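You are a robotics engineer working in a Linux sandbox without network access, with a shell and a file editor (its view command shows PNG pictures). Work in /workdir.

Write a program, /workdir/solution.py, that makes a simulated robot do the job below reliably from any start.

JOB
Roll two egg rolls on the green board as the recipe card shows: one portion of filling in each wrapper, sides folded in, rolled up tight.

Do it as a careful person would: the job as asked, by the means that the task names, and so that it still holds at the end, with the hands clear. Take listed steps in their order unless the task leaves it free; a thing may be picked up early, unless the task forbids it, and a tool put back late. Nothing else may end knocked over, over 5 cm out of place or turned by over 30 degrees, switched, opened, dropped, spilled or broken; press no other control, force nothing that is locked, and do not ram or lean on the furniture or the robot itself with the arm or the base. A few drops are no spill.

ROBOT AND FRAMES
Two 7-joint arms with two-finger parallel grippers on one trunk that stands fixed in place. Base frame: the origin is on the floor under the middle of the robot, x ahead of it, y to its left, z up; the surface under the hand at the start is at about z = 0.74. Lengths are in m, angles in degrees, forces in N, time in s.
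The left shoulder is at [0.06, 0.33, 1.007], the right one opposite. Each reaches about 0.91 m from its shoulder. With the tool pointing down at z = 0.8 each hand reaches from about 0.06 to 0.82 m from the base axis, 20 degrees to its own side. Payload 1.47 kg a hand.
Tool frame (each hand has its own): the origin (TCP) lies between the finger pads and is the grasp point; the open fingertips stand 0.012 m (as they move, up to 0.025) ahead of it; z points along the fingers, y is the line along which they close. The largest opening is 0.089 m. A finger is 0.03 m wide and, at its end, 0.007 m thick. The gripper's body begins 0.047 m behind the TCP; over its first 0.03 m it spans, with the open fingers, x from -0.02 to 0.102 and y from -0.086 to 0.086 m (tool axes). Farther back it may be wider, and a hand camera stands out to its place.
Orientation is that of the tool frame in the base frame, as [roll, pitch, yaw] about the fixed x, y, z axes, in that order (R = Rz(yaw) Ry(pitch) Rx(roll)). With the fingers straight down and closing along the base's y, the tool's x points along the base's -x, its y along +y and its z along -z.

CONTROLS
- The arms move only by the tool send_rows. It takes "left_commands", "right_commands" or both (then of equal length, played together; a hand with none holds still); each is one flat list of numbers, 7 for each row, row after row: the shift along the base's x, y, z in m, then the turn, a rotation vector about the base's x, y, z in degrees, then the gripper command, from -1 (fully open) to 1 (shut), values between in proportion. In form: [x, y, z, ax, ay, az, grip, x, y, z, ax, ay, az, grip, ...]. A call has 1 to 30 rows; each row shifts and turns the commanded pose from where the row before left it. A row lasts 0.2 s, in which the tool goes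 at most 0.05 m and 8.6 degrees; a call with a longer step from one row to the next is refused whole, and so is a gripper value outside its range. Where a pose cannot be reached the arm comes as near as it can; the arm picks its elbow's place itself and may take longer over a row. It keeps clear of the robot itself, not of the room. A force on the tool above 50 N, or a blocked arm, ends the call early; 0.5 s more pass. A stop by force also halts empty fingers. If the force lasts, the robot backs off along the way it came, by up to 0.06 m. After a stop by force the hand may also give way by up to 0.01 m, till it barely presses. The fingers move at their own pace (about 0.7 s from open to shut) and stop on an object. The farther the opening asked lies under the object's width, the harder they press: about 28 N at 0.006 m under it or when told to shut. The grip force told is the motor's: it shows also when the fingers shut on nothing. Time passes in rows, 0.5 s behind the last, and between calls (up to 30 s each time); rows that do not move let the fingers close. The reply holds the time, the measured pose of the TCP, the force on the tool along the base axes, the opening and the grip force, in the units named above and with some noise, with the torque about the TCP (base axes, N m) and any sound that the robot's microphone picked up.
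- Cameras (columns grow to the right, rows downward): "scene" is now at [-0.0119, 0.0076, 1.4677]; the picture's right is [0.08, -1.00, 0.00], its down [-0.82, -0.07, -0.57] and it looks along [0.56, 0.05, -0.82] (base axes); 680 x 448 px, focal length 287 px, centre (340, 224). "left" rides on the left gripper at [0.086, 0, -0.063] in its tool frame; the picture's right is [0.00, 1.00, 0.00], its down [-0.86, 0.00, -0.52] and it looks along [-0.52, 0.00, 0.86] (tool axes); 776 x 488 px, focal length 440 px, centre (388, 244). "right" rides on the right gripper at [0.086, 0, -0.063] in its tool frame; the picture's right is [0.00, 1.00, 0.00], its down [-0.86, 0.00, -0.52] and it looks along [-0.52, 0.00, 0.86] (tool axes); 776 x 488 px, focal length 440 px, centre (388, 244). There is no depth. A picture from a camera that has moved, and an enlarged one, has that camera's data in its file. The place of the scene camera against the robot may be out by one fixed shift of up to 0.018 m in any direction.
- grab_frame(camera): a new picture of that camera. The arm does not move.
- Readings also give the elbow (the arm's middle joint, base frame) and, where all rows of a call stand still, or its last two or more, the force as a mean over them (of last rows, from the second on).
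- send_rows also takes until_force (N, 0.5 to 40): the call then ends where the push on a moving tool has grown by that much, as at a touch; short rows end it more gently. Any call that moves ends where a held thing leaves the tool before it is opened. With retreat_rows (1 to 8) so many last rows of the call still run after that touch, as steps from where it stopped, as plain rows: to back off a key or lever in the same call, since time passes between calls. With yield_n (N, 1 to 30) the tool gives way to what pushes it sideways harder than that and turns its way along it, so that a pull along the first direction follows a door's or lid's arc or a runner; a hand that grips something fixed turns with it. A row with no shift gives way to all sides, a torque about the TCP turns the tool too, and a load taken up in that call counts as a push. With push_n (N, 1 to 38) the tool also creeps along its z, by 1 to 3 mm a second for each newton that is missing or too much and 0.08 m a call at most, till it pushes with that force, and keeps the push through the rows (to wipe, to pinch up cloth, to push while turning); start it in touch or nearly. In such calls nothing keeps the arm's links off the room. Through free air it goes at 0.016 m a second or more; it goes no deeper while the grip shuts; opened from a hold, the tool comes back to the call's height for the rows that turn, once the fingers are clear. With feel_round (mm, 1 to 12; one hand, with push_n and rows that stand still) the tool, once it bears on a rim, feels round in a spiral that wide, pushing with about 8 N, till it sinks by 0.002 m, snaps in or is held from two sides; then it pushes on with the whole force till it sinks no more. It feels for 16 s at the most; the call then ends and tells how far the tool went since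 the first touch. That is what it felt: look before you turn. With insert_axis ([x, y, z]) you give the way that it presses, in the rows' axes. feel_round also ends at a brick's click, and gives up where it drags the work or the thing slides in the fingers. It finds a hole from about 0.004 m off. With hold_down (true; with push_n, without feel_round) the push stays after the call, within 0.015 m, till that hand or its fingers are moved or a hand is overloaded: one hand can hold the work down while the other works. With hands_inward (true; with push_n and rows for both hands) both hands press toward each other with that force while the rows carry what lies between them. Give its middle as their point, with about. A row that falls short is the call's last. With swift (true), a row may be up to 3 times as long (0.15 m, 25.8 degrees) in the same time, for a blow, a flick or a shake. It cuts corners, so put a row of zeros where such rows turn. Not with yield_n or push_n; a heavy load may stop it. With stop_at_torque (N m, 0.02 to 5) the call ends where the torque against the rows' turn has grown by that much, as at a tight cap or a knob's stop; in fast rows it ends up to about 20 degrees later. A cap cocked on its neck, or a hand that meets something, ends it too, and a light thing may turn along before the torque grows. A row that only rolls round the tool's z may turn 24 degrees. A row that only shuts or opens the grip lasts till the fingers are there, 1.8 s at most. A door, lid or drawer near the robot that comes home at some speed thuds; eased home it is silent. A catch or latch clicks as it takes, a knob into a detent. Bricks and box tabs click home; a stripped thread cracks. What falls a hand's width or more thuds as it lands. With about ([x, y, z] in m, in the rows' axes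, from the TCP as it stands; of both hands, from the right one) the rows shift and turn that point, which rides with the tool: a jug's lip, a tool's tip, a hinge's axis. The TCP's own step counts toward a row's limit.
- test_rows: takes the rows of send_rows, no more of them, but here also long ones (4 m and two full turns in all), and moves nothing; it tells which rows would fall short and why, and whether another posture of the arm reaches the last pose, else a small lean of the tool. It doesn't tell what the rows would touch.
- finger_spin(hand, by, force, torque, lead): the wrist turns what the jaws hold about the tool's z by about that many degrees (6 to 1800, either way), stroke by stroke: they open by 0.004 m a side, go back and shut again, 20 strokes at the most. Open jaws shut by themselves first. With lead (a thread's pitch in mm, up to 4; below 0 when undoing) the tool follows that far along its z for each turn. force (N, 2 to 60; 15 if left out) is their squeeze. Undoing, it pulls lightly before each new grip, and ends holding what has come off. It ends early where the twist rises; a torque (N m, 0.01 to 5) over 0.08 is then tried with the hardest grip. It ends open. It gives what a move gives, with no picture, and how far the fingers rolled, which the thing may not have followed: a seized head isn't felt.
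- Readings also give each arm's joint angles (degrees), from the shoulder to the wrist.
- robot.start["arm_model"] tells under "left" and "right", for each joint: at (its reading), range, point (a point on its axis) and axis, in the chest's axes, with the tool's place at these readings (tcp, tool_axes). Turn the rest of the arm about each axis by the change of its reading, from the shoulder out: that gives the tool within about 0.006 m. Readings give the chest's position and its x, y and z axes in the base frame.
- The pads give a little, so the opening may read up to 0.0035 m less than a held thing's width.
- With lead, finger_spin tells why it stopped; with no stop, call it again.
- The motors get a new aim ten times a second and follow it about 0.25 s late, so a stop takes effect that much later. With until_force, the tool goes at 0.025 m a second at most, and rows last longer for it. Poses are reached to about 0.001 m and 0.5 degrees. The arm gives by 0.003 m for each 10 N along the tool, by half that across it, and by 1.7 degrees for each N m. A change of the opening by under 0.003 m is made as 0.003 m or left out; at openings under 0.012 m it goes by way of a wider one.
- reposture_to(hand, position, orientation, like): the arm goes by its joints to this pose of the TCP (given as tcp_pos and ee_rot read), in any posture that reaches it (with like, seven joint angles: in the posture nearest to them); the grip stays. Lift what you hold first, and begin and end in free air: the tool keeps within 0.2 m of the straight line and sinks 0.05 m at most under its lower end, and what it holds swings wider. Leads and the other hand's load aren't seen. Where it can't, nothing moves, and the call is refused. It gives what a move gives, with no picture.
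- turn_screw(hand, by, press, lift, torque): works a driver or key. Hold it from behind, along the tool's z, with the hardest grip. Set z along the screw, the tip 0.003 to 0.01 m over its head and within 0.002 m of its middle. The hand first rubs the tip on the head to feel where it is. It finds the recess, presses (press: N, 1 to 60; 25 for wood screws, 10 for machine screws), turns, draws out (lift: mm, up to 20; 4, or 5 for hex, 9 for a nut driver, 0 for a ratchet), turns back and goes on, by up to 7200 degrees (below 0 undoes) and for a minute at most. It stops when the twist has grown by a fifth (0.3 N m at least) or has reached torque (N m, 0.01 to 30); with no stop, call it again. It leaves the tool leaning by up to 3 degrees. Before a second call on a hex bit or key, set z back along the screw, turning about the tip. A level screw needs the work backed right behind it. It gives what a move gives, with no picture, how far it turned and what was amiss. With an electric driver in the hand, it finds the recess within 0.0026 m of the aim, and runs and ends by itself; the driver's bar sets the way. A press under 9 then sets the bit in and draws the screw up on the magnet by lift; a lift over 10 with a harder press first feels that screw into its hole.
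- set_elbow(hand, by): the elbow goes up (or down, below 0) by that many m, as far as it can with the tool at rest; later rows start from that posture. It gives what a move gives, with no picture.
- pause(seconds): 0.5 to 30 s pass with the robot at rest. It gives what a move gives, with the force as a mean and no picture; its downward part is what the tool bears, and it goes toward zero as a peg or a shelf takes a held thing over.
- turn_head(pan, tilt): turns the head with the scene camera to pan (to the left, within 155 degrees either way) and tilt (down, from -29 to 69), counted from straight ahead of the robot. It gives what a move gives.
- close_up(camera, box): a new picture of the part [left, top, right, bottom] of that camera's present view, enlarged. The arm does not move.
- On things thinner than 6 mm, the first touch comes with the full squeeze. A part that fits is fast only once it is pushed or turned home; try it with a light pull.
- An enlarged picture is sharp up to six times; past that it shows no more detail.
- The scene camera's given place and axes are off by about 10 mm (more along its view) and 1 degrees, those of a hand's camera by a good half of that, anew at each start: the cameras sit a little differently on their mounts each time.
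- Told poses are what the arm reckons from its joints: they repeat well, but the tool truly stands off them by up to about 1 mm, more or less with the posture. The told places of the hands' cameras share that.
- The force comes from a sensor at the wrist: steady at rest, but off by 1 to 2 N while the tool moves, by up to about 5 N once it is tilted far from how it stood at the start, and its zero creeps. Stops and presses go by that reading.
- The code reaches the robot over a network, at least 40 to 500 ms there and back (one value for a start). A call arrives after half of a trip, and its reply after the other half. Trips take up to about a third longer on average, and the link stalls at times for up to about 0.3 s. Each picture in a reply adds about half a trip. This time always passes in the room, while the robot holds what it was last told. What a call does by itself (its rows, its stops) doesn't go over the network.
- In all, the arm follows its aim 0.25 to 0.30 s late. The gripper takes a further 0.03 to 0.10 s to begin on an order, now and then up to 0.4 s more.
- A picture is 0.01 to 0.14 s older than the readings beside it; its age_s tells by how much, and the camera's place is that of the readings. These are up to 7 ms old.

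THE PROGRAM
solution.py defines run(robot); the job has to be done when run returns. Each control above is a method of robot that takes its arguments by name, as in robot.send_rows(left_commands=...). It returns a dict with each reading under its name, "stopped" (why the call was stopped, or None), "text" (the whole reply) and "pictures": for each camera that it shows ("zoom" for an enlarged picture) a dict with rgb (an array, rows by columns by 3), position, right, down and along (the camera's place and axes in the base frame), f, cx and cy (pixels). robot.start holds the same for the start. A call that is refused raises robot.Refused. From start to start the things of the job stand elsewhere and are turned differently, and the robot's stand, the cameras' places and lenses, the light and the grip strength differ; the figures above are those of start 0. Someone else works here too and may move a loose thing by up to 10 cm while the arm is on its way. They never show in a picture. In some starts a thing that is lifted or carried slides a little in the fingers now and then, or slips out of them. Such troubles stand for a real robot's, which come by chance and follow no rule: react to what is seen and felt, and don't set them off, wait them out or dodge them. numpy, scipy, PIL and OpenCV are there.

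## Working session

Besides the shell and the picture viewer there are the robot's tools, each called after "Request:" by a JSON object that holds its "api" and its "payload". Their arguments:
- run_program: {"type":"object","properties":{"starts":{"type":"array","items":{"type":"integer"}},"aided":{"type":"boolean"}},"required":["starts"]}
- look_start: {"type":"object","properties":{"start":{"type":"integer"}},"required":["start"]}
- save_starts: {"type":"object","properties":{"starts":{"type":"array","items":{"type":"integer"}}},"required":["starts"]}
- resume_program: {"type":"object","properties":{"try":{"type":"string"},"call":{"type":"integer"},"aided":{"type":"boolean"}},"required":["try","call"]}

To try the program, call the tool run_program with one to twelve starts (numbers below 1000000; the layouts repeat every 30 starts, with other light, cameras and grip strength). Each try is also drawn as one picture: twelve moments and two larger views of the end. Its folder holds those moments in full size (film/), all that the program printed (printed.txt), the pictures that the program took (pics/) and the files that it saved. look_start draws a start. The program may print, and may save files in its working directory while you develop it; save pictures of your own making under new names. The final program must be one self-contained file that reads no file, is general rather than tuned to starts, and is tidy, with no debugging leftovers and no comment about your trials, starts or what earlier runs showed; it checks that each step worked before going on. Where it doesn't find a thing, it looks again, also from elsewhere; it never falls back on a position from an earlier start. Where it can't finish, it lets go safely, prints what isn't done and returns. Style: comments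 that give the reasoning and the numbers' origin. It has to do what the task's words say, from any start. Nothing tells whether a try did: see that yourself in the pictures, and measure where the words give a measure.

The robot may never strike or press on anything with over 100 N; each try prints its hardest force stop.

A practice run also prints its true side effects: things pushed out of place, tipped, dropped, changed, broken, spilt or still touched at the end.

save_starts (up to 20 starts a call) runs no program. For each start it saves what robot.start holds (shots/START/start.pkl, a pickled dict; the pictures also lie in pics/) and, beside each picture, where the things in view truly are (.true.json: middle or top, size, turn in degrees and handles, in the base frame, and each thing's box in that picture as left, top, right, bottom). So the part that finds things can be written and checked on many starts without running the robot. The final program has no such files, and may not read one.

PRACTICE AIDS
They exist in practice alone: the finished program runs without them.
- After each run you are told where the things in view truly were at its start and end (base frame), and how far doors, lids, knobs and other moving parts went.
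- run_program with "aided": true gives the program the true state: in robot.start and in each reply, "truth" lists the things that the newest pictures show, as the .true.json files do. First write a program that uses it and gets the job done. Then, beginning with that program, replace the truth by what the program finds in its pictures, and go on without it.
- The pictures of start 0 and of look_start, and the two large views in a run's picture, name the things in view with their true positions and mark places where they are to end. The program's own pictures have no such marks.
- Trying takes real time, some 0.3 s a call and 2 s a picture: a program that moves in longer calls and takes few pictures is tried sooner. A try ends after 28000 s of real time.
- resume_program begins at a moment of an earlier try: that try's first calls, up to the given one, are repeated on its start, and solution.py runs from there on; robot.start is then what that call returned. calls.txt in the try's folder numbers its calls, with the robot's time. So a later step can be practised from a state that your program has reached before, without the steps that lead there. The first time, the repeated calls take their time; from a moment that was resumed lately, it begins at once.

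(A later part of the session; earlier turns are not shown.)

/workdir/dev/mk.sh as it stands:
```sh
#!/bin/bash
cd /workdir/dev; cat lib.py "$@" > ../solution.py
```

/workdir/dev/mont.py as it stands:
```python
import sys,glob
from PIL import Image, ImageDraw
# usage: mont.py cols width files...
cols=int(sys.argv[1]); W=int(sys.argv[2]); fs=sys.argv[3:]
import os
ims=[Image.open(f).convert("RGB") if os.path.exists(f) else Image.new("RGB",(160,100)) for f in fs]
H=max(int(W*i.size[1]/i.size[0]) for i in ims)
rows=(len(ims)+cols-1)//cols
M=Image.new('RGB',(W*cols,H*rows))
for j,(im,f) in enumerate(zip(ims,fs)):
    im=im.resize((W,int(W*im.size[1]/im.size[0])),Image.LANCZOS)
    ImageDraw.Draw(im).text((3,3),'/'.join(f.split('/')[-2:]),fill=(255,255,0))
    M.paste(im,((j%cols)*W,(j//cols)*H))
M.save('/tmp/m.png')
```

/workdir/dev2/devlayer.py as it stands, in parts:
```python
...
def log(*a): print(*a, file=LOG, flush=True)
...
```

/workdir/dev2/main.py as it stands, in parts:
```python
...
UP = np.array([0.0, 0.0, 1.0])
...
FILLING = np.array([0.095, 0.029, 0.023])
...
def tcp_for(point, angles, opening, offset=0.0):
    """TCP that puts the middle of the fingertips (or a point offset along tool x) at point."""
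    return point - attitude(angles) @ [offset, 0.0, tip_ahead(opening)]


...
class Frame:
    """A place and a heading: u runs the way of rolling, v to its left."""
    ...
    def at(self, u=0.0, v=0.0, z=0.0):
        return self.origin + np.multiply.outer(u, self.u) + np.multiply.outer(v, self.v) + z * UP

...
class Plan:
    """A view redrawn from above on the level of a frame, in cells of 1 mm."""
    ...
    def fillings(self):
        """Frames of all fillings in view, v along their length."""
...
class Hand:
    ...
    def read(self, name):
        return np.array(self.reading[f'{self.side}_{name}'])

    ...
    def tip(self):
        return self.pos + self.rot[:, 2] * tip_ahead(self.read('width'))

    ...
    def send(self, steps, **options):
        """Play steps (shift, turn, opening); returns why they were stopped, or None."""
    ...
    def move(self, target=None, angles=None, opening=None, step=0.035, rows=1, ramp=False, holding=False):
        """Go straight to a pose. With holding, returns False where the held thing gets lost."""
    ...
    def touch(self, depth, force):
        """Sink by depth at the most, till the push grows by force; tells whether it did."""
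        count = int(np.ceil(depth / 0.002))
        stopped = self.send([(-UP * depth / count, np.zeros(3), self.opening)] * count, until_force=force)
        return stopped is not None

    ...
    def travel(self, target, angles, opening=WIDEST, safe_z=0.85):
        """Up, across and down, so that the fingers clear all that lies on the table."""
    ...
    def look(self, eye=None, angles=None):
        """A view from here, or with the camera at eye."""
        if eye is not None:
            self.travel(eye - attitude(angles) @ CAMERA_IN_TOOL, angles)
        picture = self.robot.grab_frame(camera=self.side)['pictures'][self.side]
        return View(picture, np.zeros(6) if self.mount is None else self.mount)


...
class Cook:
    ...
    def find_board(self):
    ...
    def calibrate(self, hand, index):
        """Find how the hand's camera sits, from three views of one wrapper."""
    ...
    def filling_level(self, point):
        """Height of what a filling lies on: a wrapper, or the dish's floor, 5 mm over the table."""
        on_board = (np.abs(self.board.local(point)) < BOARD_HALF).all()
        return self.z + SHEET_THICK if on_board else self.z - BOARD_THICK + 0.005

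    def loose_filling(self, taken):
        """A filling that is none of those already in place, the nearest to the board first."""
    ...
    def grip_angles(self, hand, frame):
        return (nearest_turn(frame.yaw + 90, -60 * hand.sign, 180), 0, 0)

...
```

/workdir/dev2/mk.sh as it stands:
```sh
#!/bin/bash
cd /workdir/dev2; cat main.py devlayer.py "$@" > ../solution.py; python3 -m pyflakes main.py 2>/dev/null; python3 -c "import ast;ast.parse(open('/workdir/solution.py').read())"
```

View /workdir/runs/029_start0/film.png

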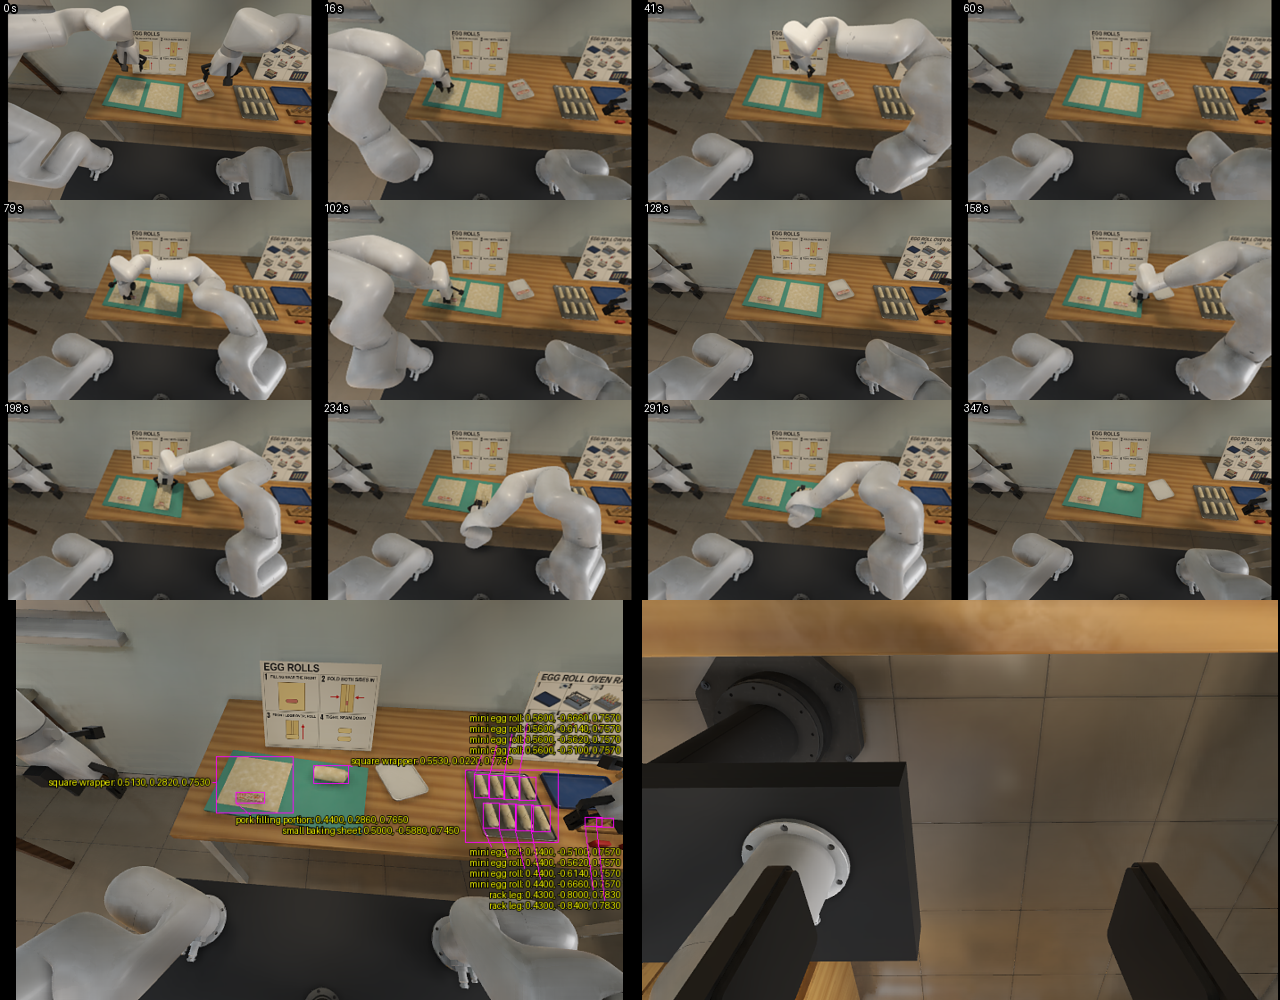

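```bash
cd /workdir/runs; ls | tail -4; grep -v '^   \.' 029_start0/log.txt | cut -c1-260
```

```text
028_start3
029_start0
029_start3
029_start7
calibrated #13 miss 0.0005 z 0.7525 err [-0.0002, 0.0019] mount [-0.0011, 0.0017, -0.0009, 0.0067, -0.0007, 0.0056]
calibrated #20 miss 0.0005 z 0.7525 err [0.0004, 0.0011] mount [-0.003, 0.0066, 0.0042, 0.0021, 0.0106, 0.0055]
sheet #23 miss 0.0005 z 0.7525 err [-0.0002, 0.0014]
filling #27 err [0.0004, 0.0025] yawerr -1.1 tilt 0
grip #31 w 0.026 g 2.2
sheet #40 miss 0.0006 z 0.7525 err [-0.0001, 0.0009]
placed #40 err [-0.0013, 0.001] yawerr -0.6 tilt 0 off [0.002, -0.039] skew 0.0
filling #42 err [-0.0008, -0.0005] yawerr -0.6 tilt 0
grip #46 w 0.0264 g 1.3
sheet #54 miss 0.0005 z 0.7525 err [-0.0001, 0.0014]
placed #54 err [-0.0011, 0.0005] yawerr -0.6 tilt 0 off [0.0005, -0.002] skew 0.0
sheet #57 miss 0.0006 z 0.7525 err [0.0005, 0.0012]
filling #61 err [0.0017, 0.0038] yawerr -2.4 tilt 1
grip #65 w 0.0252 g 2.5
sheet #73 miss 0.0006 z 0.7525 err [0.0006, 0.0015]
placed #73 err [0.0001, 0.001] yawerr -0.8 tilt 0 off [0.0005, 0.002] skew 0.0
== R right
edge #75 side=-1 edge=[-0.106 -0.106 -0.106 -0.106 -0.106 -0.106 -0.106 -0.106]
pinch #81 w 0.0029 g 28.0
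edge #87 side=-1 edge=[-0.053 -0.054 -0.054 -0.054 -0.054 -0.054 -0.053 -0.053]
edge #87 side=1 edge=[0.107 0.107 0.106 0.106 0.106 0.106 0.106 0.106]
pinch #93 w 0.0036 g 5.0
edge #99 side=1 edge=[0.05  0.05  0.05  0.05  0.05  0.049 0.049 0.048]
packet #99 R01 at [-0.131, -0.131] yaw -5.2 L 0.217 W 0.104 tail 0.000 pink [0.028, 0.052] n918 | core [0.039, -0.0] skew -1 tilt 0 | far [0.214, -0.001] top 0.051 open 0.5
packet #121 R02 at [-0.126, -0.131] yaw -5.2 L 0.210 W 0.104 tail 0.000 pink [0.02, 0.044] n921 | core [0.034, -0.0] skew -1 tilt 0 | far [0.212, 0.001] top 0.055 open 0.51
stroke #127 tcp 0.019 z 0.0435 F -1.2 -2.4 10.3 contact 0.040 (0.021) side -0.009
stroke #128 tcp 0.041 z 0.0431 F -1.7 -1.9 10.9 contact 0.050 (0.009) side -0.008
stroke #129 tcp 0.063 z 0.0389 F -1.2 -0.6 7.4 contact 0.059 (-0.004) side -0.006
stroke #130 tcp 0.085 z 0.0354 F -2.2 0.5 5.8 contact 0.053 (-0.031) side -0.022
stroke #131 tcp 0.107 z 0.0377 F -5.3 -1.1 12.4 contact 0.066 (-0.041) side 0.005
stroke #132 tcp 0.130 z 0.0414 F -2.4 -0.7 11.4 contact 0.080 (-0.050) side 0.008
stroke #133 tcp 0.156 z 0.0406 F 1.7 0.5 6.6 contact 0.104 (-0.052) side 0.009
packet #138 R03 at [-0.057, -0.133] yaw -8.0 L 0.153 W 0.121 tail 0.008 | core [0.031, 0.003] skew -1 tilt 154 | far [0.154, 0.011] top 0.038 open 0.38
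packet #151 R04 at [-0.101, -0.131] yaw -8.0 L 0.153 W 0.121 tail 0.008 | core [0.031, 0.003] skew -1 tilt 154 | far [0.154, 0.011] top 0.038 open 0.38
stroke #157 tcp 0.012 z 0.0476 F -0.2 -0.4 7.9 contact 0.031 (0.019) side 0.024
stroke #158 tcp 0.039 z 0.0461 F -0.1 -1.8 9.6 contact 0.052 (0.013) side 0.013
stroke #159 tcp 0.063 z 0.0455 F -1.3 -1.2 8.5 contact 0.061 (-0.003) side 0.010
stroke #160 tcp 0.090 z 0.0464 F -0.2 -0.5 11.1 contact 0.070 (-0.020) side -0.006
stroke #161 tcp 0.117 z 0.0412 F 1.5 0.4 6.1 contact 0.092 (-0.026) side 0.016
stroke #162 tcp 0.142 z 0.0371 F 0.5 -0.4 8.6 contact 0.096 (-0.046) side 0.015
stroke #163 tcp 0.167 z 0.0373 F -1.5 -0.4 9.4 contact 0.111 (-0.056) side 0.007
packet #168 R05 at [-0.028, -0.131] yaw -6.9 L 0.082 W 0.124 tail 0.004 | core [0.027, -0.001] skew -2 tilt 5 | far [0.084, 0.005] top 0.036 open 0.21
stroke #174 tcp 0.014 z 0.0502 F 0.4 -1.7 8.6 contact 0.031 (0.016) side -0.003
stroke #175 tcp 0.032 z 0.0490 F -2.0 -0.6 9.2 contact 0.031 (-0.001) side 0.012
stroke #176 tcp 0.050 z 0.0481 F -3.4 -0.4 10.9 contact 0.040 (-0.010) side 0.008
stroke #177 tcp 0.070 z 0.0492 F -2.8 -0.2 11.4 contact 0.050 (-0.020) side 0.003
stroke #178 tcp 0.089 z 0.0499 F -0.4 0.8 9.4 contact 0.061 (-0.028) side 0.013
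stroke #179 tcp 0.110 z 0.0446 F 0.6 1.1 6.8 contact 0.077 (-0.032) side 0.015
stroke #180 tcp 0.129 z 0.0429 F -0.2 -0.3 8.8 contact 0.085 (-0.044) side 0.005
packet #185 R06 at [0.023, -0.132] yaw -6.9 L 0.048 W 0.130 tail 0.001 | core [0.023, -0.002] skew -0 tilt 97 | far [0.035, 0.005] top 0.046 open 0.12
== L right
```

```bash
cd /workdir/runs; python3 ../dev/mont.py 3 520 029_start0/R0*.jpg; grep -v '^   \.' 029_start7/log.txt | cut -c1-220 | sed -n '/== R/,$p' | head -90; echo; cat 029_start3/log.txt | tail -22 | cut -c1-200
```

```text
== R right
edge #163 side=-1 edge=[-0.107 -0.107 -0.107 -0.107 -0.107 -0.107 -0.107 -0.107]
pinch #169 w 0.0029 g 23.9
edge #175 side=-1 edge=[-0.055 -0.055 -0.055 -0.056 -0.056 -0.057 -0.057 -0.057]
edge #175 side=1 edge=[0.105 0.105 0.105 0.105 0.104 0.104 0.104 0.104]
pinch #181 w 0.0029 g 23.9
edge #187 side=1 edge=[0.053 0.053 0.053 0.052 0.052 0.051 0.049 0.048]
packet #187 R01 at [-0.109, -0.129] yaw -2.5 L 0.207 W 0.104 tail -0.000 pink [0.018, 0.041] n926 | core [0.028, -0.001] skew 0 tilt 0 | far [0.202, 0.0] top 0.053 open 0.5
packet #208 R02 at [-0.114, -0.129] yaw -1.0 L 0.210 W 0.106 tail -0.001 pink [0.02, 0.044] n1078 | core [0.034, -0.001] skew 1 tilt 1 | far [0.208, -0.001] top 0.057 open 0.5
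stroke #214 tcp 0.018 z 0.0438 F -0.4 -2.0 9.7 contact 0.037 (0.019) side -0.011
stroke #215 tcp 0.039 z 0.0432 F -1.8 -0.3 9.1 contact 0.052 (0.013) side -0.008
stroke #216 tcp 0.062 z 0.0393 F -0.5 -0.0 0.8 contact 0.076 (0.014) side 0.010
stroke #217 tcp 0.085 z 0.0375 F -0.4 0.3 6.8 contact 0.064 (-0.021) side -0.027
stroke #218 tcp 0.107 z 0.0389 F -1.3 0.7 11.7 contact 0.068 (-0.039) side 0.011
stroke #219 tcp 0.130 z 0.0427 F -0.1 1.1 9.0 contact 0.080 (-0.050) side 0.015
stroke #220 tcp 0.152 z 0.0393 F 0.3 2.0 7.9 contact 0.092 (-0.060) side 0.005
packet #225 R03 at [-0.055, -0.129] yaw -1.0 L 0.154 W 0.126 tail -0.000 pink [0.038, 0.046] n265 | core [0.032, -0.001] skew -3 tilt 174 | far [0.152, -0.002] top 0.040 open 0.37
packet #238 R04 at [-0.103, -0.13] yaw -0.1 L 0.154 W 0.127 tail -0.001 pink [0.038, 0.047] n258 | core [0.032, -0.0] skew -4 tilt 174 | far [0.153, -0.003] top 0.040 open 0.37
stroke #244 tcp 0.012 z 0.0479 F -1.1 -0.4 7.5 contact 0.029 (0.017) side -0.037
stroke #245 tcp 0.037 z 0.0478 F -1.0 -2.6 9.8 contact 0.048 (0.011) side -0.004
stroke #246 tcp 0.062 z 0.0462 F -0.9 -1.4 8.8 contact 0.062 (-0.000) side -0.007
stroke #247 tcp 0.089 z 0.0443 F 0.2 -1.1 8.1 contact 0.075 (-0.014) side -0.007
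stroke #248 tcp 0.115 z 0.0414 F -0.3 -0.4 7.7 contact 0.091 (-0.023) side 0.006
stroke #249 tcp 0.140 z 0.0395 F -0.5 -0.7 8.0 contact 0.096 (-0.043) side 0.001
stroke #250 tcp 0.163 z 0.0394 F -3.1 -1.4 11.3 contact 0.109 (-0.054) side -0.000
packet #255 R05 at [-0.034, -0.128] yaw -0.1 L 0.088 W 0.135 tail -0.001 | core [0.028, -0.004] skew -2 tilt 4 | far [0.084, -0.001] top 0.039 open 0.22
stroke #261 tcp 0.012 z 0.0522 F -0.5 -1.1 8.1 contact 0.036 (0.024) side -0.005
stroke #262 tcp 0.032 z 0.0507 F -0.8 -0.0 7.8 contact 0.044 (0.011) side 0.005
stroke #263 tcp 0.054 z 0.0496 F -0.6 -0.8 10.2 contact 0.050 (-0.004) side 0.004
stroke #264 tcp 0.075 z 0.0486 F -0.9 -1.4 9.6 contact 0.056 (-0.019) side -0.003
stroke #265 tcp 0.095 z 0.0442 F -0.6 0.7 2.7 contact 0.071 (-0.024) side -0.007
stroke #266 tcp 0.116 z 0.0469 F -2.0 -1.6 11.9 contact 0.071 (-0.046) side 0.006
stroke #267 tcp 0.138 z 0.0462 F 0.9 0.0 8.7 contact 0.085 (-0.054) side 0.006
packet #272 R06 at [-0.014, -0.128] yaw -0.1 L 0.068 W 0.132 tail 0.000 | core [0.006, -0.003] skew 1 tilt 28 | far [0.065, 0.005] top 0.040 open 0.22
stroke #278 tcp 0.013 z 0.0494 F 2.4 -0.2 7.6 contact 0.010 (-0.003) side -0.007
stroke #279 tcp 0.027 z 0.0459 F 0.5 -0.1 7.4 contact 0.018 (-0.009) side 0.003
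stroke #280 tcp 0.041 z 0.0437 F -0.9 -0.3 9.2 contact 0.016 (-0.024) side 0.003
stroke #281 tcp 0.056 z 0.0407 F -0.0 0.1 4.8 contact 0.023 (-0.033) side 0.008
stroke #282 tcp 0.069 z 0.0383 F -3.9 -0.0 9.7 contact 0.025 (-0.043) side 0.004
stroke #283 tcp 0.083 z 0.0383 F -3.9 0.4 9.7 contact 0.042 (-0.041) side 0.003
stroke #284 tcp 0.099 z 0.0381 F -4.3 -0.1 11.2 contact 0.056 (-0.042) side 0.002
packet #289 R07 at [0.007, -0.13] yaw -0.1 L 0.081 W 0.139 tail 0.002 | core [0.026, 0.001] skew 0 tilt 26 | far [0.078, 0.007] top 0.040 open 0.2
packet #302 R08 at [-0.031, -0.131] yaw -0.1 L 0.082 W 0.138 tail 0.002 | core [0.027, 0.001] skew 0 tilt 29 | far [0.08, 0.007] top 0.040 open 0.21
stroke #308 tcp 0.013 z 0.0528 F 0.3 -0.2 7.0 contact 0.028 (0.015) side 0.013
stroke #309 tcp 0.032 z 0.0498 F 0.4 0.0 7.5 contact 0.040 (0.008) side 0.012
stroke #310 tcp 0.050 z 0.0475 F -1.9 -0.5 8.9 contact 0.039 (-0.011) side 0.001
stroke #311 tcp 0.068 z 0.0466 F -3.6 0.1 9.7 contact 0.045 (-0.023) side 0.003
stroke #312 tcp 0.089 z 0.0408 F -0.7 0.1 1.2 contact 0.035 (-0.054) side 0.017
stroke #313 tcp 0.107 z 0.0396 F -4.2 -0.4 11.9 contact 0.049 (-0.059) side 0.005
stroke #314 tcp 0.125 z 0.0388 F -3.9 -0.4 8.9 contact 0.056 (-0.070) side 0.005
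packet #319 R09 at [-0.015, -0.128] yaw -0.1 L 0.076 W 0.138 tail 0.001 | core [0.028, -0.0] skew -1 tilt 41 | far [0.074, 0.005] top 0.041 open 0.19
stroke #325 tcp 0.013 z 0.0526 F 1.3 0.4 7.5 contact 0.032 (0.019) side 0.012
stroke #326 tcp 0.030 z 0.0505 F 0.9 0.8 8.3 contact 0.044 (0.014) side 0.008
stroke #327 tcp 0.046 z 0.0488 F -1.5 -0.3 8.6 contact 0.048 (0.003) side -0.001
stroke #328 tcp 0.062 z 0.0470 F -3.3 0.3 9.0 contact 0.050 (-0.013) side -0.007
stroke #329 tcp 0.081 z 0.0482 F -2.7 0.7 10.2 contact 0.062 (-0.018) side -0.003
stroke #330 tcp 0.098 z 0.0427 F -2.6 -0.2 5.4 contact 0.059 (-0.039) side 0.005
stroke #331 tcp 0.114 z 0.0407 F -4.2 0.3 10.0 contact 0.073 (-0.041) side 0.009
packet #336 R10 at [-0.002, -0.127] yaw 1.9 L 0.082 W 0.136 tail -0.001 | core [0.025, -0.002] skew 0 tilt 109 | far [0.081, 0.004] top 0.044 open 0.21
packet #349 R11 at [-0.029, -0.128] yaw 0.6 L 0.082 W 0.136 tail 0.000 | core [0.025, -0.0] skew 0 tilt 110 | far [0.082, 0.005] top 0.044 open 0.2
stroke #355 tcp 0.012 z 0.0559 F 0.2 -1.2 7.6 contact 0.026 (0.014) side 0.004
stroke #356 tcp 0.031 z 0.0532 F 0.4 -0.1 7.9 contact 0.040 (0.009) side 0.016
stroke #357 tcp 0.051 z 0.0500 F 1.0 -0.5 7.3 contact 0.054 (0.003) side 0.011
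stroke #358 tcp 0.070 z 0.0461 F 0.4 -0.0 8.0 contact 0.062 (-0.008) side 0.008
stroke #359 tcp 0.088 z 0.0444 F -1.3 -0.3 8.8 contact 0.063 (-0.025) side 0.006
stroke #360 tcp 0.105 z 0.0412 F -4.4 -1.2 11.1 contact 0.062 (-0.043) side 0.010
stroke #361 tcp 0.125 z 0.0434 F -2.2 0.0 9.6 contact 0.075 (-0.050) side 0.009
== L right
edge #368 side=-1 edge=[-0.106 -0.106 -0.106 -0.107 -0.107 -0.108 -0.108 -0.108]
pinch #374 w 0.0029 g 23.9

   .19 t=46.1 r n=10 - p=[0.5783, 0.0584, 0.9691] F=[0.0, 0.1, 0.0] w=0.0887 g=0.0  
calibrated #20 miss 0.0006 z 0.7526 err [-0.0004, -0.0017] mount [0.0006, -0.0018, -0.007, 0.0021, 0.0151, -0.0013]
   .21 t=51.3 r n=20 - p=[0.2699, -0.5297, 1.0194] F=[0.3, 0.1, -0.3] w=0.0887 g=0.0  
   .22 t=55.2 l n=12 - p=[0.6116, 0.3065, 0.9692] F=[-0.1, -0.2, 0.2] w=0.0884 g=0.1  
sheet #23 miss 0.0005 z 0.7526 err [-0.0005, 0.0001]
   .24 t=58.7 l n=12 - p=[0.2689, 0.5298, 1.0199] F=[-0.1, 0.4, -0.1] w=0.0884 g=0.0  
   .26 t=63.2 r n=17 - p=[0.5952, -0.1908, 0.8554] F=[-0.1, -0.1, -0.3] w=0.0887 g=0.0  
filling #27 err [-0.002, 0.0005] yawerr 0.8 tilt 0
   .28 t=65.2 r n=2 - p=[0.6065, -0.2068, 0.8055] F=[-0.1, -0.1, -0.1] w=0.0481 g=0.1  
   .29 t=69.3 r n=17 U p=[0.6062, -0.2069, 0.7731] F=[0.0, -0.1, 0.0] w=0.0481 g=0.1  
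   .30 t=70.8 r n=1 - p=[0.6063, -0.207, 0.7732] F=[0.0, 0.0, 0.0] w=0.034 g=0.1  
   .31 t=72.1 r n=2 - p=[0.6063, -0.2069, 0.7733] F=[0.0, 0.1, 0.2] w=0.0268 g=1.5  
grip #31 w 0.0268 g 1.5
   .32 t=73.4 r n=3 - p=[0.606, -0.2071, 0.815] F=[0.0, -0.1, -0.3] w=0.0268 g=1.5  
   .33 t=78.1 r n=16 - p=[0.5334, 0.1716, 0.8161] F=[-0.2, -0.1, -0.6] w=0.0268 g=1.2  
   .34 t=80.6 r n=5 - p=[0.5325, 0.1718, 0.7816] F=[-0.2, 0.1, -0.2] w=0.0268 g=1.7  
   .35 t=81.9 r n=3 - p=[0.532, 0.1727, 0.7815] F=[0.1, 0.0, -0.1] w=0.0448 g=0.1  
   .36 t=83.2 r n=3 - p=[0.5317, 0.1728, 0.8418] F=[-0.1, -0.2, -0.3] w=0.0448 g=0.1  
   .37 t=84.3 r n=2 - p=[0.5313, 0.173, 0.9088] F=[-0.3, 0.1, -0.8] w=0.0448 g=0.0  
   .38 t=89.5 r n=22 - p=[0.2698, -0.5316, 1.0222] F=[0.2, 0.4, -0.2] w=0.0887 g=0.1  
   .39 t=92.8 l n=12 - p=[0.613, 0.3035, 0.9695] F=[-0.1, -0.1, 0.4] w=0.0884 g=0.2  
   .41 t=97.0 l n=12 - p=[0.2706, 0.5295, 1.0195] F=[0.4, -0.2, -0.2] w=0.0884 g=0.0  
```

View /tmp/m.png

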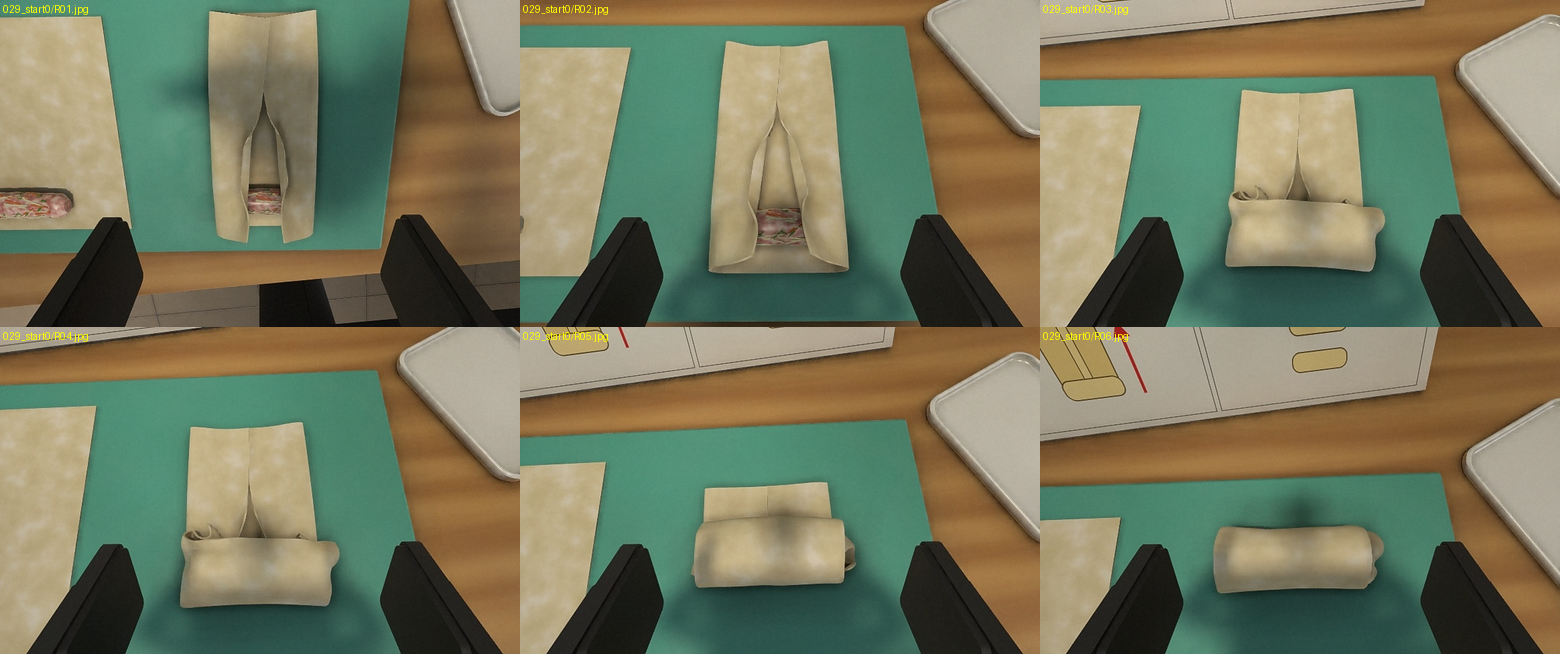

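```bash
cd /workdir/runs; python3 ../dev/mont.py 4 400 029_start7/R*.jpg; grep -v '^   \.' 029_start7/log.txt | cut -c1-220 | sed -n '1,/== R/p'; cat 029_start7/log.txt | tail -8 | cut -c1-200; ls 029_start3/pics
```

```text
calibrated #13 miss 0.0005 z 0.7520 err [-0.001, 0.0013] mount [0.0034, -0.0033, 0.0092, 0.0004, -0.0054, -0.0058]
calibrated #20 miss 0.0006 z 0.7520 err [0.0011, 0.0006] mount [-0.0033, 0.0005, -0.0013, 0.0055, -0.0056, 0.0047]
sheet #23 miss 0.0005 z 0.7520 err [-0.001, 0.0007]
filling #27 err [0.0005, 0.0027] yawerr -0.6 tilt 0
grip #31 w 0.0259 g 1.5
sheet #40 miss 0.0005 z 0.7520 err [-0.0009, 0.0002]
placed #40 err [-0.0017, 0.0006] yawerr -1.5 tilt 0 off [0.0007, 0.001] skew 0.9
sheet #43 miss 0.0005 z 0.7520 err [0.0011, 0.0011]
filling #47 err [0.0005, 0.0028] yawerr 0.5 tilt 0
grip #51 w 0.0248 g 15.7
sheet #57 miss 0.0005 z 0.7520 err [0.001, -0.0003]
filling #61 err [0.0001, 0.0017] yawerr -0.4 tilt 1
grip #65 w 0.0265 g 0.0
sheet #70 miss 0.0005 z 0.7520 err [0.0011, 0.0012]
filling #74 err [0.001, 0.0023] yawerr 1.6 tilt 179
grip #78 w 0.0275 g 2.5
sheet #86 miss 0.0005 z 0.7520 err [0.001, 0.0006]
filling #90 err [0.0021, 0.0038] yawerr 0.5 tilt 179
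grip #94 w 0.0272 g 2.8
sheet #102 miss 0.0005 z 0.7520 err [0.0006, 0.0011]
filling #106 err [0.0015, 0.0041] yawerr 2.3 tilt 179
grip #110 w 0.0275 g 2.0
sheet #118 miss 0.0006 z 0.7520 err [0.001, 0.0006]
filling #122 err [0.0007, 0.0036] yawerr 0.5 tilt 147
grip #127 w 0.0256 g 0.4
sheet #131 miss 0.0006 z 0.7520 err [0.001, 0.0011]
filling #135 err [0.0003, 0.0023] yawerr 0.3 tilt 1
grip #139 w 0.0265 g 0.6
sheet #147 miss 0.0005 z 0.7520 err [0.0009, 0.0006]
placed #147 err [-0.0004, -0.0009] yawerr -0.3 tilt 0 off [0.0012, 0.0045] skew 2.8
filling #149 err [0.0011, 0.0026] yawerr -0.3 tilt 0
grip #153 w 0.0265 g 1.0
sheet #161 miss 0.0005 z 0.7520 err [0.001, 0.0001]
placed #161 err [-0.0001, -0.0014] yawerr 0.5 tilt 0 off [0.0, 0.0025] skew 0.0
== R right
   .376 t=741.4 r n=2 - p=[0.4481, 0.2061, 0.8081] F=[0.4, 0.3, -0.4] w=0.016 g=0.1  
   .377 t=742.6 r n=2 - p=[0.4481, 0.2061, 0.8081] F=[0.3, 0.5, -0.4] w=0.016 g=0.1  
   .378 t=743.8 r n=2 - p=[0.4481, 0.2061, 0.8081] F=[0.5, 0.3, -0.5] w=0.016 g=0.0  
   .379 t=745.0 r n=2 - p=[0.4481, 0.2061, 0.8081] F=[0.5, 0.4, -0.3] w=0.016 g=0.0  
   .380 t=746.4 r n=3 - p=[0.4464, 0.2049, 0.8193] F=[0.5, 0.4, -0.5] w=0.016 g=0.0  
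   .381 t=747.8 r n=3 - p=[0.4452, 0.203, 0.8294] F=[0.4, 0.5, -0.5] w=0.016 g=0.0  
   .382 t=749.1 r n=3 - p=[0.4457, 0.2017, 0.8333] F=[0.5, 0.5, -0.4] w=0.016 g=0.1  
   .383 t=750.4 r n=3 - p=[0.4445, 0.2013, 0.8383] F=[0.5, 0.4, -0.4] w=0.016 g=0.1  
000_left.json
000_left.png
000_right.json
000_right.png
000_scene.json
000_scene.png
005_scene.json
005_scene.png
012_left.json
012_left.png
015_left.json
015_left.png
017_left.json
017_left.png
021_right.json
021_right.png
024_right.json
024_right.png
026_right.json
026_right.png
030_left.json
030_left.png
033_scene.json
033_scene.png
035_right.json
035_right.png
053_left.json
053_left.png
056_scene.json
056_scene.png
058_scene.json
058_scene.png
060_scene.json
060_scene.png
062_scene.json
062_scene.png
```

View /tmp/m.png

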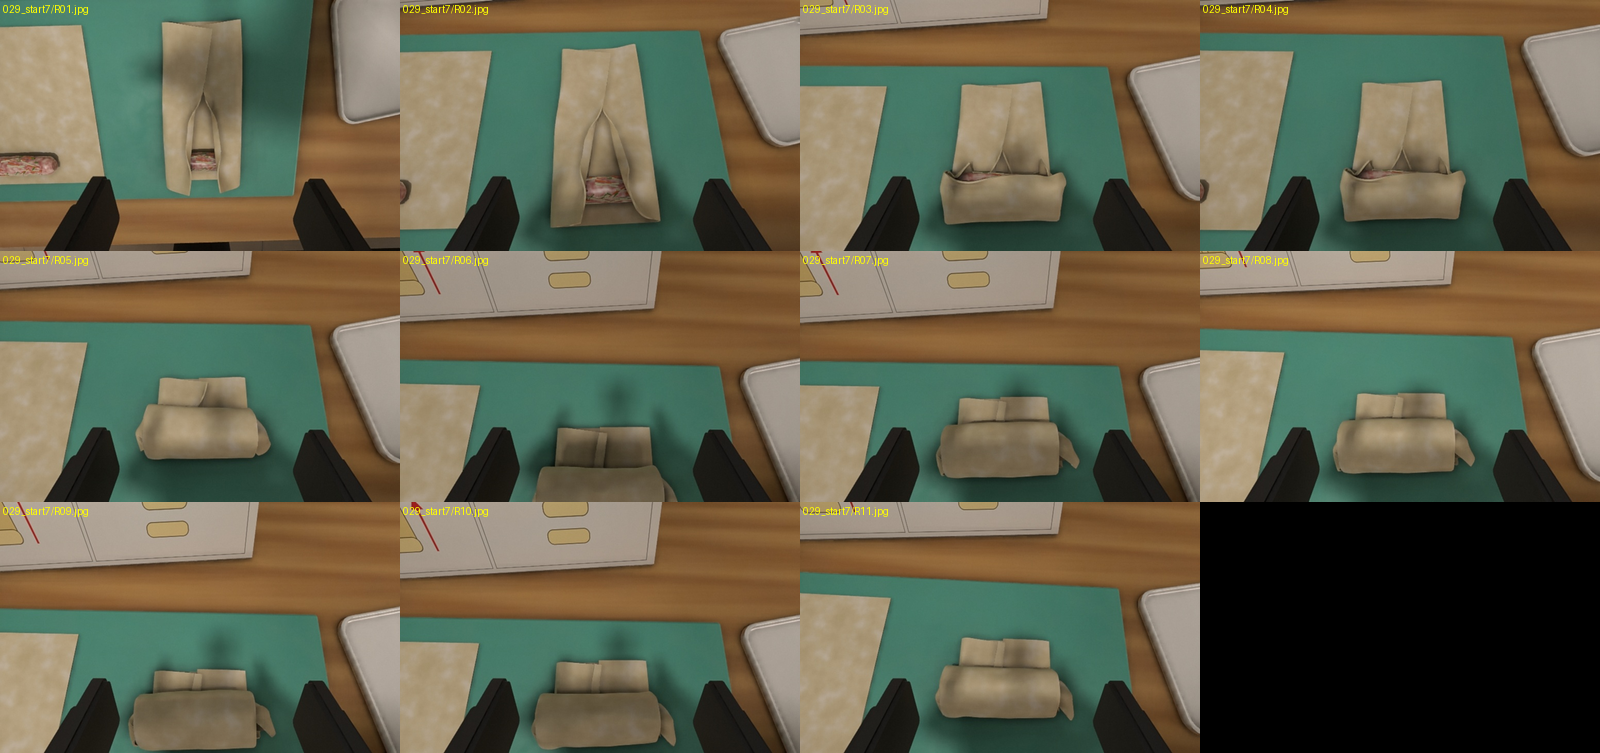

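```bash
cd /workdir/runs; sed -n '/^sheet #43/,/^sheet #147/p' 029_start7/log.txt | cut -c1-170 | grep -v 'p=\[0.2[67]' | head -100; head -30 029_start7/calls.txt | cut -c1-150
```

```text
sheet #43 miss 0.0005 z 0.7520 err [0.0011, 0.0011]
   .46 t=115.4 r n=14 - p=[0.5133, -0.2669, 0.8548] F=[0.5, 0.3, 0.4] w=0.0887 g=0.1  
filling #47 err [0.0005, 0.0028] yawerr 0.5 tilt 0
   .48 t=117.8 r n=2 - p=[0.4988, -0.2711, 0.8044] F=[0.0, 0.4, 0.0] w=0.0484 g=0.1  
   .49 t=122.1 r n=17 U p=[0.499, -0.2716, 0.7723] F=[0.0, 0.2, 0.0] w=0.0484 g=0.1  
   .50 t=123.1 r n=1 - p=[0.4987, -0.2716, 0.7721] F=[0.1, 0.3, 0.0] w=0.0344 g=0.0  
   .51 t=124.4 r n=2 - p=[0.4986, -0.2716, 0.7722] F=[0.1, 0.2, 0.3] w=0.0248 g=15.7  
grip #51 w 0.0248 g 15.7
   .52 t=125.3 r n=3 - p=[0.4985, -0.2713, 0.7826] F=[0.3, 0.1, -0.3] w=0.0268 g=0.3 stopped in row 1 (right hand): the held thing left the tool; 
   .53 t=126.8 r n=3 - p=[0.4984, -0.2713, 0.7824] F=[0.3, 0.3, -0.1] w=0.0452 g=0.0  
   .54 t=128.5 r n=4 - p=[0.498, -0.2713, 0.8425] F=[0.2, 0.2, -0.3] w=0.0452 g=0.1  
   .55 t=129.7 r n=1 - p=[0.4984, -0.2714, 0.8502] F=[0.3, 0.5, 0.0] w=0.0452 g=0.1  
   .56 t=133.3 r n=14 - p=[0.4719, -0.0126, 0.9689] F=[0.5, 0.2, -0.2] w=0.0887 g=0.1  
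sheet #57 miss 0.0005 z 0.7520 err [0.001, -0.0003]
   .60 t=143.9 r n=14 - p=[0.5093, -0.2693, 0.8552] F=[0.5, 0.3, 0.0] w=0.0887 g=0.0  
filling #61 err [0.0001, 0.0017] yawerr -0.4 tilt 1
   .62 t=146.3 r n=2 - p=[0.4979, -0.2709, 0.8044] F=[0.4, 0.4, -0.2] w=0.0484 g=0.2  
   .63 t=150.6 r n=17 U p=[0.4986, -0.2708, 0.7721] F=[0.1, 0.6, 0.0] w=0.0484 g=0.0  
   .64 t=152.5 r n=1 - p=[0.4992, -0.2694, 0.7722] F=[0.1, 0.4, 0.0] w=0.0344 g=0.1  
   .65 t=153.9 r n=2 - p=[0.4991, -0.2697, 0.7723] F=[0.1, 0.3, -0.2] w=0.0265 g=0.0  
grip #65 w 0.0265 g 0.0
   .66 t=155.0 r n=4 - p=[0.4985, -0.2706, 0.7837] F=[0.0, 0.1, -0.5] w=0.0268 g=0.2 stopped in row 1 (right hand): the held thing left the tool; 
   .67 t=156.6 r n=3 - p=[0.4982, -0.2694, 0.8322] F=[0.2, 0.1, -0.7] w=0.0268 g=0.4  
   .68 t=157.7 r n=1 - p=[0.4986, -0.2694, 0.8493] F=[0.6, 0.0, -0.9] w=0.0268 g=0.3  
   .69 t=161.7 r n=15 - p=[0.4717, -0.0098, 0.9701] F=[0.4, 0.3, -0.5] w=0.0884 g=0.0  
sheet #70 miss 0.0005 z 0.7520 err [0.0011, 0.0012]
   .73 t=172.0 r n=14 - p=[0.4737, -0.268, 0.8554] F=[0.5, 0.1, 0.0] w=0.0884 g=0.1  
filling #74 err [0.001, 0.0023] yawerr 1.6 tilt 179
   .75 t=173.9 r n=2 - p=[0.4654, -0.2695, 0.8049] F=[0.4, 0.3, -0.1] w=0.0484 g=0.1  
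   .76 t=179.0 r n=17 U p=[0.4648, -0.2712, 0.7721] F=[0.2, 0.3, -0.1] w=0.0484 g=0.0  
   .77 t=180.1 r n=1 - p=[0.4648, -0.2715, 0.7722] F=[0.3, 0.2, -0.4] w=0.0344 g=0.0  
   .78 t=181.3 r n=2 - p=[0.4647, -0.2716, 0.7723] F=[-0.7, -0.3, 0.3] w=0.0275 g=2.5  
grip #78 w 0.0275 g 2.5
   .79 t=182.8 r n=3 - p=[0.4657, -0.2713, 0.8142] F=[0.4, 0.1, 0.0] w=0.0265 g=0.1  
   .80 t=185.9 r n=11 - p=[0.4058, -0.0105, 0.8142] F=[0.8, 0.4, -0.1] w=0.0265 g=0.0  
   .81 t=187.8 r n=5 - p=[0.4052, -0.01, 0.7816] F=[0.3, 0.1, 0.0] w=0.0265 g=0.0  
   .82 t=189.3 r n=3 - p=[0.406, -0.0098, 0.7816] F=[0.2, 0.3, -0.1] w=0.0452 g=0.1  
   .83 t=190.8 r n=3 - p=[0.4057, -0.0101, 0.841] F=[0.4, 0.0, -0.1] w=0.0452 g=0.1  
   .84 t=191.9 r n=1 - p=[0.4056, -0.0105, 0.8502] F=[0.2, 0.4, -0.1] w=0.0452 g=0.0  
   .85 t=195.3 r n=13 - p=[0.4715, -0.0116, 0.9684] F=[0.2, 0.4, -0.2] w=0.0887 g=0.0  
sheet #86 miss 0.0005 z 0.7520 err [0.001, 0.0006]
   .89 t=204.6 r n=14 - p=[0.4794, -0.2663, 0.8545] F=[0.2, 0.4, -0.1] w=0.0887 g=0.0  
filling #90 err [0.0021, 0.0038] yawerr 0.5 tilt 179
   .91 t=207.0 r n=2 - p=[0.4684, -0.2701, 0.8043] F=[0.2, 0.3, -0.3] w=0.0488 g=0.1  
   .92 t=211.2 r n=17 U p=[0.4681, -0.27, 0.7725] F=[0.1, 0.3, -0.1] w=0.0488 g=0.1  
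   .93 t=212.3 r n=1 - p=[0.4682, -0.27, 0.7725] F=[-0.8, -0.1, -0.4] w=0.034 g=0.8  
   .94 t=213.6 r n=2 - p=[0.468, -0.2702, 0.7726] F=[-0.9, 0.0, 0.1] w=0.0272 g=2.8  
grip #94 w 0.0272 g 2.8
   .95 t=215.1 r n=3 - p=[0.4682, -0.2701, 0.8144] F=[0.3, 0.1, -0.1] w=0.0256 g=0.0  
   .96 t=218.2 r n=11 - p=[0.4057, -0.0101, 0.8134] F=[0.3, 0.0, 0.1] w=0.0256 g=0.1  
   .97 t=220.0 r n=4 - p=[0.4062, -0.0098, 0.7827] F=[0.2, 0.1, 0.2] w=0.0256 g=0.0  
   .98 t=221.4 r n=3 - p=[0.4062, -0.0098, 0.7828] F=[0.1, 0.1, 0.0] w=0.0448 g=0.0  
   .99 t=223.1 r n=3 - p=[0.4057, -0.009, 0.8428] F=[0.5, 0.0, -0.3] w=0.0448 g=0.1  
   .100 t=224.1 r n=1 - p=[0.4057, -0.0093, 0.8495] F=[0.3, 0.2, -0.3] w=0.0448 g=0.0  
   .101 t=227.6 r n=13 - p=[0.4729, -0.0125, 0.9692] F=[0.4, 0.0, -0.1] w=0.0887 g=0.0  
sheet #102 miss 0.0005 z 0.7520 err [0.0006, 0.0011]
   .105 t=238.4 r n=14 - p=[0.4801, -0.2657, 0.8551] F=[-0.2, -0.1, 0.0] w=0.0887 g=0.0  
filling #106 err [0.0015, 0.0041] yawerr 2.3 tilt 179
   .107 t=241.6 r n=2 - p=[0.4733, -0.2688, 0.8043] F=[-0.1, 0.0, 0.0] w=0.0484 g=0.0  
   .108 t=245.9 r n=17 U p=[0.4727, -0.2687, 0.7726] F=[-0.1, 0.1, 0.2] w=0.0484 g=0.0  
   .109 t=246.9 r n=1 - p=[0.4724, -0.2684, 0.7724] F=[-1.0, 0.3, 0.1] w=0.0344 g=0.8  
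   .110 t=248.3 r n=2 - p=[0.4729, -0.2684, 0.7729] F=[-0.7, 0.0, 0.8] w=0.0275 g=2.0  
grip #110 w 0.0275 g 2.0
   .111 t=249.8 r n=3 - p=[0.4728, -0.2687, 0.8134] F=[-0.2, 0.0, -0.2] w=0.0265 g=0.1  
   .112 t=252.8 r n=11 - p=[0.4067, -0.0102, 0.8147] F=[0.1, -0.1, 0.1] w=0.0265 g=0.1  
   .113 t=254.7 r n=5 - p=[0.4063, -0.0101, 0.7833] F=[-0.2, 0.0, 0.1] w=0.0265 g=0.0  
   .114 t=256.4 r n=3 - p=[0.4062, -0.0101, 0.7831] F=[-0.2, -0.1, 0.2] w=0.0452 g=0.0  
   .115 t=257.9 r n=3 - p=[0.4062, -0.011, 0.8433] F=[-0.5, -0.2, -0.3] w=0.0452 g=0.0  
   .116 t=259.0 r n=1 - p=[0.4058, -0.0108, 0.8494] F=[-0.2, 0.0, 0.0] w=0.0452 g=0.1  
   .117 t=262.4 r n=13 - p=[0.473, -0.0116, 0.9693] F=[-0.1, 0.1, -0.1] w=0.0884 g=0.0  
sheet #118 miss 0.0006 z 0.7520 err [0.001, 0.0006]
   .121 t=271.8 r n=14 - p=[0.4962, -0.2611, 0.8552] F=[0.1, -0.2, 0.3] w=0.0884 g=0.2  
filling #122 err [0.0007, 0.0036] yawerr 0.5 tilt 147
   .123 t=273.7 r n=2 - p=[0.4842, -0.2663, 0.8042] F=[0.3, -0.1, -0.3] w=0.0484 g=0.1  
   .124 t=278.1 r n=17 U p=[0.4849, -0.2671, 0.7752] F=[0.0, -0.1, 0.2] w=0.0484 g=0.3 stopped in row 17 (right hand): the force on the tool change 
   .125 t=279.2 r n=1 - p=[0.4849, -0.2668, 0.7771] F=[0.0, -0.2, -0.2] w=0.0484 g=0.2  
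   .126 t=280.8 r n=1 - p=[0.485, -0.267, 0.7771] F=[0.0, -0.4, -0.1] w=0.0344 g=0.0  
   .127 t=282.0 r n=2 - p=[0.485, -0.2671, 0.7771] F=[0.0, 0.1, 0.2] w=0.0256 g=0.4  
grip #127 w 0.0256 g 0.4
   .128 t=283.5 r n=3 - p=[0.4851, -0.2673, 0.837] F=[0.0, -0.3, -0.5] w=0.0256 g=0.1  
   .129 t=284.5 r n=1 - p=[0.4851, -0.267, 0.8503] F=[-0.2, -0.3, 0.2] w=0.0256 g=0.1  
   .130 t=288.3 r n=14 - p=[0.4707, -0.0106, 0.9698] F=[0.0, -0.3, 0.0] w=0.0887 g=0.1  
sheet #131 miss 0.0006 z 0.7520 err [0.001, 0.0011]
   .134 t=297.9 r n=16 - p=[0.5328, -0.2457, 0.8553] F=[0.1, -0.1, 0.2] w=0.0887 g=0.1  
filling #135 err [0.0003, 0.0023] yawerr 0.3 tilt 1
   .136 t=299.7 r n=2 - p=[0.5191, -0.2502, 0.8049] F=[0.1, 0.0, 0.4] w=0.0475 g=0.0  
   .137 t=304.0 r n=17 U p=[0.5201, -0.2506, 0.7721] F=[-0.1, -0.1, 0.2] w=0.0475 g=0.0  
   .138 t=305.1 r n=1 - p=[0.5202, -0.2511, 0.7725] F=[-0.1, -0.2, 0.0] w=0.0337 g=0.0  
   .139 t=306.4 r n=2 - p=[0.5198, -0.2509, 0.7728] F=[-0.2, -0.1, 0.1] w=0.0265 g=0.6  
grip #139 w 0.0265 g 0.6
   .140 t=307.9 r n=3 - p=[0.5201, -0.2507, 0.8139] F=[0.0, 0.0, -0.6] w=0.0265 g=0.7  
   .141 t=311.0 r n=11 - p=[0.4054, -0.0094, 0.8136] F=[0.2, -0.1, -0.3] w=0.0265 g=0.7  
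   .142 t=312.7 r n=4 - p=[0.4058, -0.0104, 0.782] F=[-0.1, 0.0, -0.4] w=0.0265 g=0.6  
   .143 t=314.4 r n=3 - p=[0.4059, -0.0103, 0.7824] F=[-0.1, -0.1, 0.0] w=0.0455 g=0.2  
   .144 t=316.1 r n=4 - p=[0.4053, -0.0105, 0.8429] F=[-0.1, -0.2, 0.1] w=0.0455 g=0.1  
   .145 t=317.1 r n=1 - p=[0.4059, -0.0104, 0.8502] F=[0.2, 0.0, 0.2] w=0.0455 g=0.2  
   .146 t=320.7 r n=13 - p=[0.4722, -0.0117, 0.9681] F=[0.3, 0.0, 0.1] w=0.0887 g=0.1  
sheet #147 miss 0.0005 z 0.7520 err [0.0009, 0.0006]
1 5.5 s send_rows
2 11.4 s send_rows
3 11.8 s grab_frame
4 16.0 s send_rows
5 18.2 s send_rows
6 22.3 s send_rows
7 23.7 s send_rows
8 27.0 s send_rows
9 27.4 s grab_frame
10 30.8 s send_rows
11 31.1 s grab_frame
12 34.2 s send_rows
13 34.5 s grab_frame
14 37.8 s send_rows
15 42.1 s send_rows
16 42.5 s grab_frame
17 45.6 s send_rows
18 46.0 s grab_frame
19 49.1 s send_rows
20 49.5 s grab_frame
21 54.9 s send_rows
22 58.2 s send_rows
23 58.5 s grab_frame
24 61.7 s send_rows
25 62.1 s grab_frame
26 66.9 s send_rows
27 67.3 s grab_frame
28 69.5 s send_rows
29 73.6 s send_rows
30 75.2 s send_rows
```

```bash
cd /workdir/dev2; cat > x_grip.py <<'EOF'
class X(DevCook):
    def work(s):
        s.find_board(); hand = s.hands[1]; s.calibrate(hand, 0)
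        # in air
        rng = np.random.default_rng(1)
        def go(w, rows=1):
            hand.send([(np.zeros(3), np.zeros(3), w)] * rows)
            return '%.4f/%.1f' % (hand.read('width'), hand.read('grasp_force'))
        log('AIR', [(w, go(0.034) and go(w)) for w in (.028, .0275, .027, .0265, .026, .0255, .025)])
        log('AIR steps', [(w, go(w)) for w in (.040, .039, .038, .037, .036, .035, .034, .033, .032, .0335, .035, .0365)])
        log('AIR same', [(go(.048), go(.034), go(.026), go(.026), go(.026, 2)) for _ in range(3)])
        filling = s.loose_filling([])
        level = s.filling_level(filling.origin)
        above = np.r_[filling.origin[:2], level + 0.11]
        hand.travel(above, s.grip_angles(hand, filling))
        middle = Frame(np.r_[above[:2], level + FILLING[2] / 2], filling.yaw)
        filling = min(Plan(hand.look(), middle, (0.16, 0.16)).fillings(), key=lambda f: np.linalg.norm(f.origin - middle.origin))
        angles = s.grip_angles(hand, filling)
        hand.move(tcp_for(filling.at(z=0.025), angles, 0.048), angles, 0.048)
        hand.touch(hand.tip[2] - level - 0.004, 1.5)
        for w in (.030, .029, .0285, .028, .0275, .027, .027, .0265, .0265, .026, .026, .026, .027, .028, .029):
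            log('GRIP', w, go(.034), go(w), go(w), go(w, 2))
        go(.045); hand.move(hand.pos + .06 * UP)
COOK = X
EOF
./mk.sh x_grip.py
```

```text
(no output)
```

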